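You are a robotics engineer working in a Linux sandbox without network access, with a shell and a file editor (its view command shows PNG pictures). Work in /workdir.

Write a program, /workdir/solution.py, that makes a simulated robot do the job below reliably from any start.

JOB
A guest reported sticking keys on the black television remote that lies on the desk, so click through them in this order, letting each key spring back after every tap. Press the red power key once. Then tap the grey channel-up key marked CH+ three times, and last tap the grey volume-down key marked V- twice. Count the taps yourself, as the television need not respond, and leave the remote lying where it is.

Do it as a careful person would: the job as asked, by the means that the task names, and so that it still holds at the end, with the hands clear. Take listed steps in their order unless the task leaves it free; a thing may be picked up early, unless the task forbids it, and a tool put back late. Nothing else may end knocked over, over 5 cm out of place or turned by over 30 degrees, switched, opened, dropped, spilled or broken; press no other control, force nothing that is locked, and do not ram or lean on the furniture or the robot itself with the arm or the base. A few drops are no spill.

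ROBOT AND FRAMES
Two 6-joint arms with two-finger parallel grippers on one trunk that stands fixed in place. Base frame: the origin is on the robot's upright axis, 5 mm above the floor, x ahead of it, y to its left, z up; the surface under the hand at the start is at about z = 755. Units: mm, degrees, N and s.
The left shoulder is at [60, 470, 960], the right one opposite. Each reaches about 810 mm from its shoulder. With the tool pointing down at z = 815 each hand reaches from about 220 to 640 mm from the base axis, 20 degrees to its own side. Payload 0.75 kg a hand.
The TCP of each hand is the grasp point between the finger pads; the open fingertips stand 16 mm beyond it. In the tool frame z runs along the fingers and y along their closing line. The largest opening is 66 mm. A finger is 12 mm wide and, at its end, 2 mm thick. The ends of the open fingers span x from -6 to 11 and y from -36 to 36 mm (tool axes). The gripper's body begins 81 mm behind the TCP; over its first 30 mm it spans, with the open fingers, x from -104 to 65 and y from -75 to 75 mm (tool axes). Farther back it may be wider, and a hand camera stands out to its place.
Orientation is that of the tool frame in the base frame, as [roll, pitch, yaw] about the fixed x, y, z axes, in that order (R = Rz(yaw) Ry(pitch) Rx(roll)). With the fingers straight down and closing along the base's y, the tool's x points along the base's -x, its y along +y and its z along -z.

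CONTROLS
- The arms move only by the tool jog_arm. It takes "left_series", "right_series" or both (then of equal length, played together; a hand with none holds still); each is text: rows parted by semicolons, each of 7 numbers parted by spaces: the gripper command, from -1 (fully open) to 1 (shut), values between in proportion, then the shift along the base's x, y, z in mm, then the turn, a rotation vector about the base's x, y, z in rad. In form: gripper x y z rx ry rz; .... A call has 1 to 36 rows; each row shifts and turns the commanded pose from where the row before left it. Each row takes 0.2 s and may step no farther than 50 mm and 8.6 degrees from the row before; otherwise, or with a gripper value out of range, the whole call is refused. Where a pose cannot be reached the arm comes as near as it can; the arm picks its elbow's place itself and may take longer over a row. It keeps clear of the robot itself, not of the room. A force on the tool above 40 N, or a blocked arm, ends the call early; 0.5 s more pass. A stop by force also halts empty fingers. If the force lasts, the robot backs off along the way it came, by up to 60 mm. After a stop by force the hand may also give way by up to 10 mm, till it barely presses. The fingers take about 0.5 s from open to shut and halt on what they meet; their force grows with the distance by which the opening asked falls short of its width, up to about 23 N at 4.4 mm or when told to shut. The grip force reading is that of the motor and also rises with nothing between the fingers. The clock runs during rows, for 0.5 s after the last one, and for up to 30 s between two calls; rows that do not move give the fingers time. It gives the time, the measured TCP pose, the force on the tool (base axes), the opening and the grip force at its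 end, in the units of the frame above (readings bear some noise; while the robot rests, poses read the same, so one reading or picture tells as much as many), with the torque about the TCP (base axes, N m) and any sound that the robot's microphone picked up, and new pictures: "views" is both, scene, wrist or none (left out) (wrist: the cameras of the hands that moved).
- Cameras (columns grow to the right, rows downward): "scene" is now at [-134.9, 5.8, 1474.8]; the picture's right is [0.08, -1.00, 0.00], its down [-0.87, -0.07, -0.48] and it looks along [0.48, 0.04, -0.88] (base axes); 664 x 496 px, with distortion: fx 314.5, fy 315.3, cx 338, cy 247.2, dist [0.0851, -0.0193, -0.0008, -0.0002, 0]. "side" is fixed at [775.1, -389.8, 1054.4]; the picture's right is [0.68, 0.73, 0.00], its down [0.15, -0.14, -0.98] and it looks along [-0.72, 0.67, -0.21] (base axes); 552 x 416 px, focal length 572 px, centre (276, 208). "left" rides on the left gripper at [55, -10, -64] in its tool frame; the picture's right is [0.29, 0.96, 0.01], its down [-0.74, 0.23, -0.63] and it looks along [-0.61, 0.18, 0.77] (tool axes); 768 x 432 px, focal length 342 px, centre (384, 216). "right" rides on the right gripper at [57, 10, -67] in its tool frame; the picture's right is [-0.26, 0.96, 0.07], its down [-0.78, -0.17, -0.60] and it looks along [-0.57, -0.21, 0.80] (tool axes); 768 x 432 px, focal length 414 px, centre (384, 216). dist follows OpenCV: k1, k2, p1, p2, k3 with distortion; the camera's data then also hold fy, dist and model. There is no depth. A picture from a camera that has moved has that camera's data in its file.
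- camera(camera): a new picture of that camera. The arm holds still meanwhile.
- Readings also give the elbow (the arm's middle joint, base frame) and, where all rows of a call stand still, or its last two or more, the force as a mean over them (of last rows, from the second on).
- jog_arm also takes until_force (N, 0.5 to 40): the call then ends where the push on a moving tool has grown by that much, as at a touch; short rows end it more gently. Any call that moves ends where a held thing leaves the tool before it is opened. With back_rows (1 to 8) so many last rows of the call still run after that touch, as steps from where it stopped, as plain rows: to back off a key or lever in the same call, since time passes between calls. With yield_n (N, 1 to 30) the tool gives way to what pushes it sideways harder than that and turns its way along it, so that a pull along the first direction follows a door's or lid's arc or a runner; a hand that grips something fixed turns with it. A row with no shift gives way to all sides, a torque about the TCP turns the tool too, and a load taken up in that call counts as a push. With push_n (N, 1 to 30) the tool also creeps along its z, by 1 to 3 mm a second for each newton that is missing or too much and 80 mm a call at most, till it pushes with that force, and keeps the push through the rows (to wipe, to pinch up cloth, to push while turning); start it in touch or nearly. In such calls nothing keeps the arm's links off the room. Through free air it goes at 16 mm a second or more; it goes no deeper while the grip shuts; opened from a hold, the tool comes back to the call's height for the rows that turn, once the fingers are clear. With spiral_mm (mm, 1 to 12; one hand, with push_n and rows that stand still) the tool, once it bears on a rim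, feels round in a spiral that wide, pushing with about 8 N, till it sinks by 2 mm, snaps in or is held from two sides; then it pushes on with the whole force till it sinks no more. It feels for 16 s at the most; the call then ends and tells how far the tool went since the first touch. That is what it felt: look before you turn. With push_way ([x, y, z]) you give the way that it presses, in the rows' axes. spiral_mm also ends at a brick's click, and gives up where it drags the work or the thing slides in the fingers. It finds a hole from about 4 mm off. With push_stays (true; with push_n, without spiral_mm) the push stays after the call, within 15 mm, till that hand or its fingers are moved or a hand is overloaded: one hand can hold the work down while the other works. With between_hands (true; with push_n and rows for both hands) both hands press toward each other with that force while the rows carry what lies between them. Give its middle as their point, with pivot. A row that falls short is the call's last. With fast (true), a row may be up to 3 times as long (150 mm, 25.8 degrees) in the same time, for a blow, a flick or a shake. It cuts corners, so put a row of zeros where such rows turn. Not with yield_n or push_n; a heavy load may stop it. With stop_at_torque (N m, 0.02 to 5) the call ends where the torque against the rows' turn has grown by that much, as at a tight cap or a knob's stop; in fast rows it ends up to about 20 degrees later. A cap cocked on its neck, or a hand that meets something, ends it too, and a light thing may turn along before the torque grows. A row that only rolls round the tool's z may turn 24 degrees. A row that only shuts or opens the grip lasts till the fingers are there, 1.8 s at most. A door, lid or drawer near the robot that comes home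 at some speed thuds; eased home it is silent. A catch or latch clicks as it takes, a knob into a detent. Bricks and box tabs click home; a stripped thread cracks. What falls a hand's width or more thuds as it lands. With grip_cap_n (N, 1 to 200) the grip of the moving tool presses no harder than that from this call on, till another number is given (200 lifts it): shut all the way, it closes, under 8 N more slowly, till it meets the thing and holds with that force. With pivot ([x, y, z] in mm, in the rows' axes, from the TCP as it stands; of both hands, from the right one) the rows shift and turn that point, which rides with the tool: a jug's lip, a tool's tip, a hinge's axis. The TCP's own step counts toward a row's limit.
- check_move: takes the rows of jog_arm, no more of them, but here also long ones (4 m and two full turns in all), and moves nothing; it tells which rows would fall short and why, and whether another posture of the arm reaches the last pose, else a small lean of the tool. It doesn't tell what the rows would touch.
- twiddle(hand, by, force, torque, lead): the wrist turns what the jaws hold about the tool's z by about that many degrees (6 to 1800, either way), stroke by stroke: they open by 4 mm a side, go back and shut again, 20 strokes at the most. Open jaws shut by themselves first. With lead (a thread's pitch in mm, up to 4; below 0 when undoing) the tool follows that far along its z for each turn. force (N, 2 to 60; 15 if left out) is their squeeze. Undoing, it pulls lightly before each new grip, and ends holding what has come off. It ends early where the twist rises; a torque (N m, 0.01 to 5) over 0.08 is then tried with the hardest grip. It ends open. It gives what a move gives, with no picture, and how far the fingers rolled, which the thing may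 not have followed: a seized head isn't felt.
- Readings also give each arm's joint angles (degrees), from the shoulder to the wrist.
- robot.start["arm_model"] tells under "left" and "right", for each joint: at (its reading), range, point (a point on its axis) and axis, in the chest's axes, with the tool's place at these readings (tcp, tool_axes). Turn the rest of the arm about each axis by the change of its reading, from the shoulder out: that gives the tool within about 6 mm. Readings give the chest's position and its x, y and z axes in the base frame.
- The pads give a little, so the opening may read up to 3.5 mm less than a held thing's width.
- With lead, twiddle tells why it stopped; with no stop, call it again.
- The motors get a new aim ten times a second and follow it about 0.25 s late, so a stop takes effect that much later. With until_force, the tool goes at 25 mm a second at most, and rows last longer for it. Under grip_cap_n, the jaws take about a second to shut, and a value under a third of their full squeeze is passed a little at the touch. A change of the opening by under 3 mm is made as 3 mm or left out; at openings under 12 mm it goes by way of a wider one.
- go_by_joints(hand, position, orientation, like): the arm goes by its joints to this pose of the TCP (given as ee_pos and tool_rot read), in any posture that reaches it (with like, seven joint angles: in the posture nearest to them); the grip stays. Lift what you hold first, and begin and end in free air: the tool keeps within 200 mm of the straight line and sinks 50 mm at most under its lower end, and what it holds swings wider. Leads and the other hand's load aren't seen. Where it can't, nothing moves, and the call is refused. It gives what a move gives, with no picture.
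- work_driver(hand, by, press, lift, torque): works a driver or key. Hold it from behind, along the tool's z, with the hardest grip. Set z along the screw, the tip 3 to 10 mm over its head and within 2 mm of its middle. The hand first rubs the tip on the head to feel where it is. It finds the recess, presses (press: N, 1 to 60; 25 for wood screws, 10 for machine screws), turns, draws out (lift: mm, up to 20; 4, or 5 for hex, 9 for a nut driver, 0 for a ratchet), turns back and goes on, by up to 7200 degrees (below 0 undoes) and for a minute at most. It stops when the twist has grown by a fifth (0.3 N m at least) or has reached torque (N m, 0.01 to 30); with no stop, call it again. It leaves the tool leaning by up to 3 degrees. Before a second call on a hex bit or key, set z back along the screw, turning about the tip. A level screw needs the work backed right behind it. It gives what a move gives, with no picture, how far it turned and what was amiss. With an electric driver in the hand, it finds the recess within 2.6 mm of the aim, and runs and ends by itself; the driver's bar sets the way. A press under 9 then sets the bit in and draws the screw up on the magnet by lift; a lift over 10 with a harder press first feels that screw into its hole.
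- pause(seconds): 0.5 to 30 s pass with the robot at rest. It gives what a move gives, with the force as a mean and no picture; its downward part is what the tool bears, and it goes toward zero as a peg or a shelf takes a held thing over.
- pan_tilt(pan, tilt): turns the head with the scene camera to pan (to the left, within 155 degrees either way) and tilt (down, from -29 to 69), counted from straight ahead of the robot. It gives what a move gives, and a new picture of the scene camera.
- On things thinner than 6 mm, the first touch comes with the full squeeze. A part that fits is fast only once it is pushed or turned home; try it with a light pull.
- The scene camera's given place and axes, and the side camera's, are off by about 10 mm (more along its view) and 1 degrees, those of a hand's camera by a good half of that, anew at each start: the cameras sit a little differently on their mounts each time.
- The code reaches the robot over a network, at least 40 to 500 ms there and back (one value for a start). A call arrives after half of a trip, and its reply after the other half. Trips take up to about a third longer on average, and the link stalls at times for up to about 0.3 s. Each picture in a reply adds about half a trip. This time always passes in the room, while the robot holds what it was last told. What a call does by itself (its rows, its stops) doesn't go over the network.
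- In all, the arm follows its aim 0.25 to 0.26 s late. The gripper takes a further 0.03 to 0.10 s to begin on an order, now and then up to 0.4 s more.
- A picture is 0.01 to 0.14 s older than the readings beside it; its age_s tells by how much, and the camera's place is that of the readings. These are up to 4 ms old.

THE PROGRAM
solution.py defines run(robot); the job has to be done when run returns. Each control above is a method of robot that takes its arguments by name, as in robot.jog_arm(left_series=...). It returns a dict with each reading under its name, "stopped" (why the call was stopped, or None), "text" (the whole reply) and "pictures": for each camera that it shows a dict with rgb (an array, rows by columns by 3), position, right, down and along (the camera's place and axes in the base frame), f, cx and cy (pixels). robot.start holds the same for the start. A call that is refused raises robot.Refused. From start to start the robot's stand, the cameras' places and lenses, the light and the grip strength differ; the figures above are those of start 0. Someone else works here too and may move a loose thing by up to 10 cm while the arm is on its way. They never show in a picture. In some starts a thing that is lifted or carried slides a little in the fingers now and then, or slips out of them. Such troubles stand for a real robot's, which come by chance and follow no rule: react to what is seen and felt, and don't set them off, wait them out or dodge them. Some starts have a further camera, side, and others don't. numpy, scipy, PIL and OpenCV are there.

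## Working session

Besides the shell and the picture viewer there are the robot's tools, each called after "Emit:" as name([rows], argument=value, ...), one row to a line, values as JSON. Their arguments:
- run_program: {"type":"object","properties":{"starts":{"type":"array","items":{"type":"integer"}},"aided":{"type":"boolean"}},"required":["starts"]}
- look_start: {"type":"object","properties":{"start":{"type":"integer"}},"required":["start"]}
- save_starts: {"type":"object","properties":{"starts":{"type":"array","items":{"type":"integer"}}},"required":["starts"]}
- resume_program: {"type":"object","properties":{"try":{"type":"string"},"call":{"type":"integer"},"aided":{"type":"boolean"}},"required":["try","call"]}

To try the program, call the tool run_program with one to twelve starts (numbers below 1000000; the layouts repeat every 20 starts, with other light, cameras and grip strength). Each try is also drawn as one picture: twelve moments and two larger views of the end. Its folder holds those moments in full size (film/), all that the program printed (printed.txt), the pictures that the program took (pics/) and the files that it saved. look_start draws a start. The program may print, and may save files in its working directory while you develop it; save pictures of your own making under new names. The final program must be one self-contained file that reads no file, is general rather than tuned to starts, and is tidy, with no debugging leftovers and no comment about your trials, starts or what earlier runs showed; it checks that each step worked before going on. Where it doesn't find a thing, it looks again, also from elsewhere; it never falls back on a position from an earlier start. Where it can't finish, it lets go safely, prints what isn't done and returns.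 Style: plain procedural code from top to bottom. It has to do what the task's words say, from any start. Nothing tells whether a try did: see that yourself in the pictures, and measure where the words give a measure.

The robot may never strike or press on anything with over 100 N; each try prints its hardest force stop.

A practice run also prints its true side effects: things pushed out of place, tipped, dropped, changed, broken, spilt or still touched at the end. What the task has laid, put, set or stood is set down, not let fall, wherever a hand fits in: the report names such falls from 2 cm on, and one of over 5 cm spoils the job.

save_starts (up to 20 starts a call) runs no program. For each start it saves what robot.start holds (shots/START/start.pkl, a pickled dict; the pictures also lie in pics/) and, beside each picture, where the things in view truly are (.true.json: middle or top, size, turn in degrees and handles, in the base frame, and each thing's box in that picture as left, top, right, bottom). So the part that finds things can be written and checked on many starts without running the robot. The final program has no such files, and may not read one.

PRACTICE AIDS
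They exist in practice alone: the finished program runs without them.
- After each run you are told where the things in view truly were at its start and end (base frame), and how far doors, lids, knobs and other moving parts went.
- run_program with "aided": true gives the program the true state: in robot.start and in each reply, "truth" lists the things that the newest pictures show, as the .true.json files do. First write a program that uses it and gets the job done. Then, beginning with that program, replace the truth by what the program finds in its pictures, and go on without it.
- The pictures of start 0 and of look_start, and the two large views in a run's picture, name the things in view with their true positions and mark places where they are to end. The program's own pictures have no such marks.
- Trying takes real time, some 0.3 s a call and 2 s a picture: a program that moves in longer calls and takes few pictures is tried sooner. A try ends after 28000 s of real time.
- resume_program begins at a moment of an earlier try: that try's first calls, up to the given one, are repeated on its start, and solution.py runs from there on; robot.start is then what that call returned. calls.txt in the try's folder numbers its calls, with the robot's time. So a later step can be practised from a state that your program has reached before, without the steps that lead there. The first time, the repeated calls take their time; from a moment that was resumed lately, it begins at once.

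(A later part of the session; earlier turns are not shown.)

View /workdir/look_15414.png

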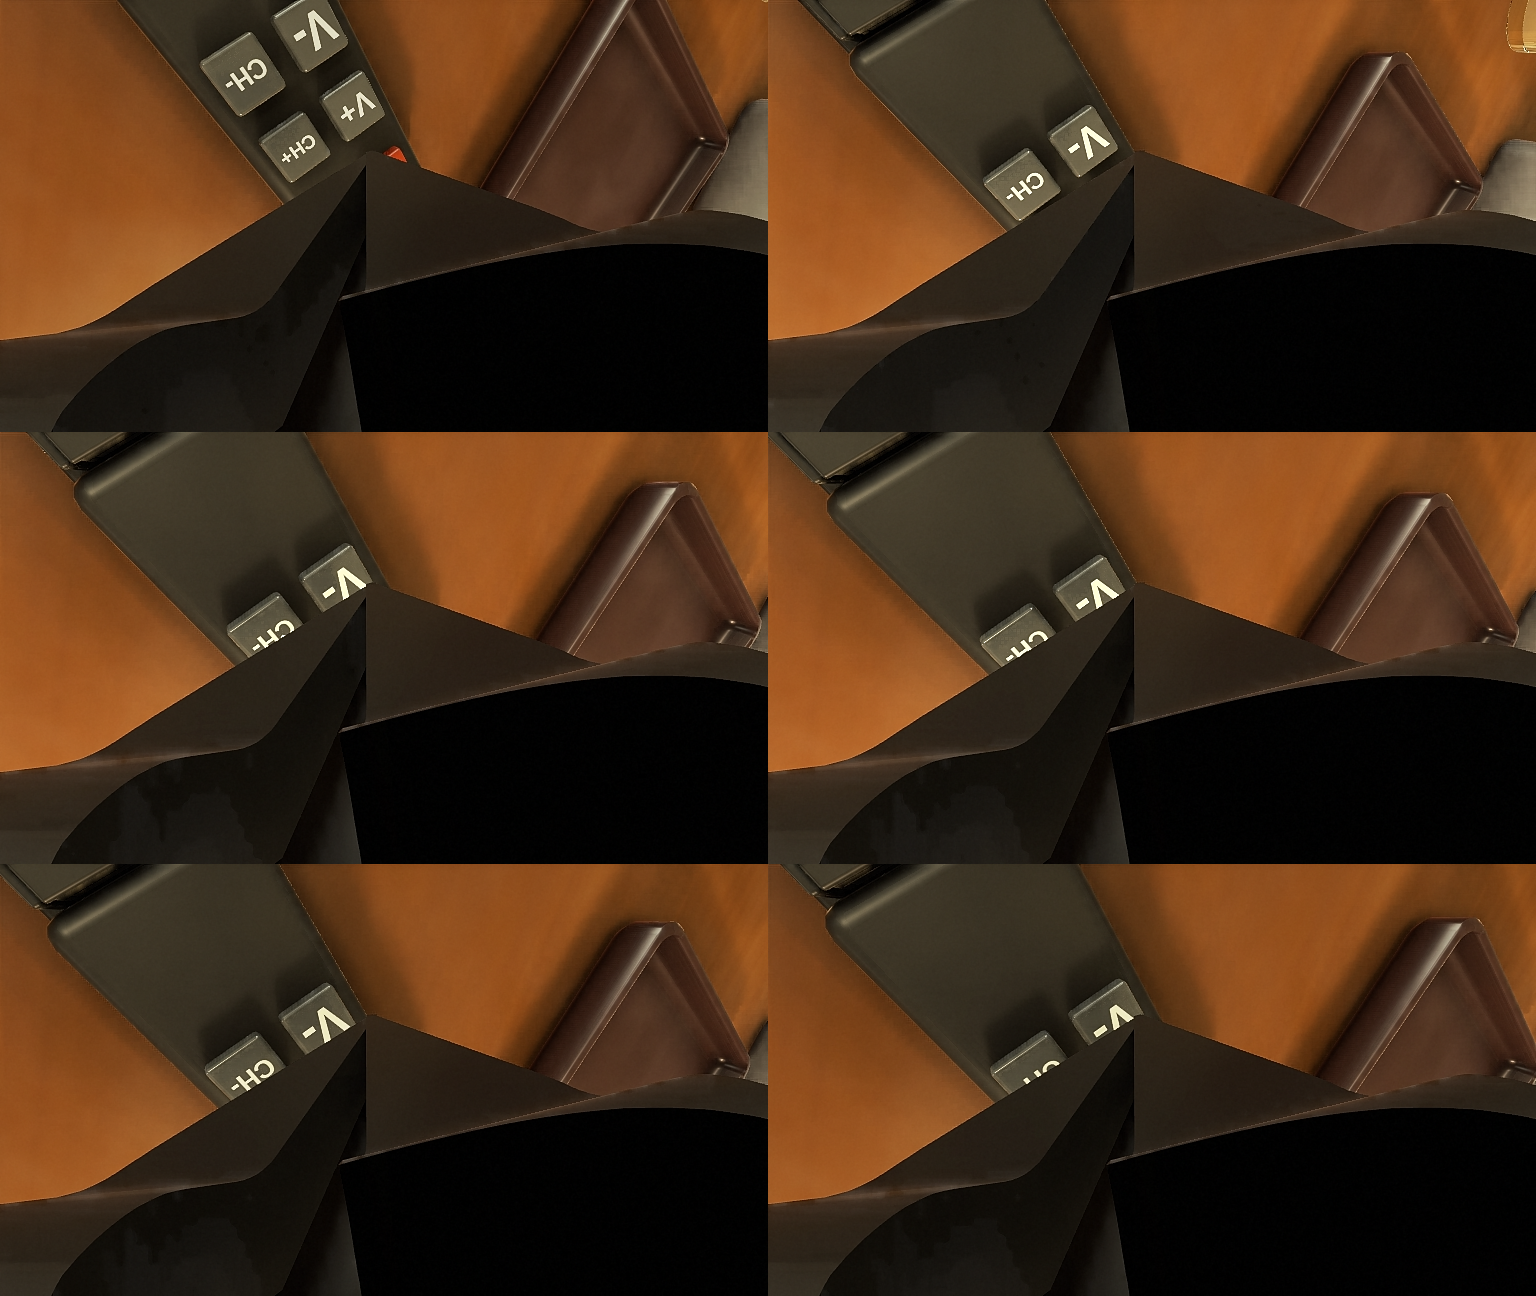

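```bash
cd /workdir && for d in runs/012_* runs/013_*; do echo "$d attempts=$(grep -c pan_tilt $d/calls.txt) $(tail -2 $d/printed.txt | tr '\n' ' ') $(cmp -s $d/solution.py solution.py && echo same)"; done; grep -nE "open\(|pickle|truth|DEV" solution.py
```

```text
runs/012_start1000 attempts=1 All taps made. Clicks heard: 6  same
runs/012_start10909 attempts=1 All taps made. Clicks heard: 6  same
runs/012_start2101 attempts=1 All taps made. Clicks heard: 6  same
runs/012_start3202 attempts=1 All taps made. Clicks heard: 6  same
runs/012_start4303 attempts=1 All taps made. Clicks heard: 6  same
runs/012_start5404 attempts=1 All taps made. Clicks heard: 6  same
runs/012_start6505 attempts=1 All taps made. Clicks heard: 6  same
runs/012_start7606 attempts=1 All taps made. Clicks heard: 6  same
runs/012_start8707 attempts=1 All taps made. Clicks heard: 6  same
runs/012_start9808 attempts=1 All taps made. Clicks heard: 6  same
runs/013_start11010 attempts=1 All taps made. Clicks heard: 6  same
runs/013_start12111 attempts=1 All taps made. Clicks heard: 6  same
runs/013_start13212 attempts=1 All taps made. Clicks heard: 6  same
runs/013_start14313 attempts=1 All taps made. Clicks heard: 6  same
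runs/013_start15414 attempts=2 All taps made. Clicks heard: 6  same
runs/013_start16515 attempts=1 All taps made. Clicks heard: 6  same
runs/013_start17616 attempts=1 All taps made. Clicks heard: 6  same
runs/013_start18717 attempts=1 All taps made. Clicks heard: 6  same
runs/013_start19818 attempts=1 All taps made. Clicks heard: 6  same
runs/013_start20919 attempts=1 All taps made. Clicks heard: 6  same
```

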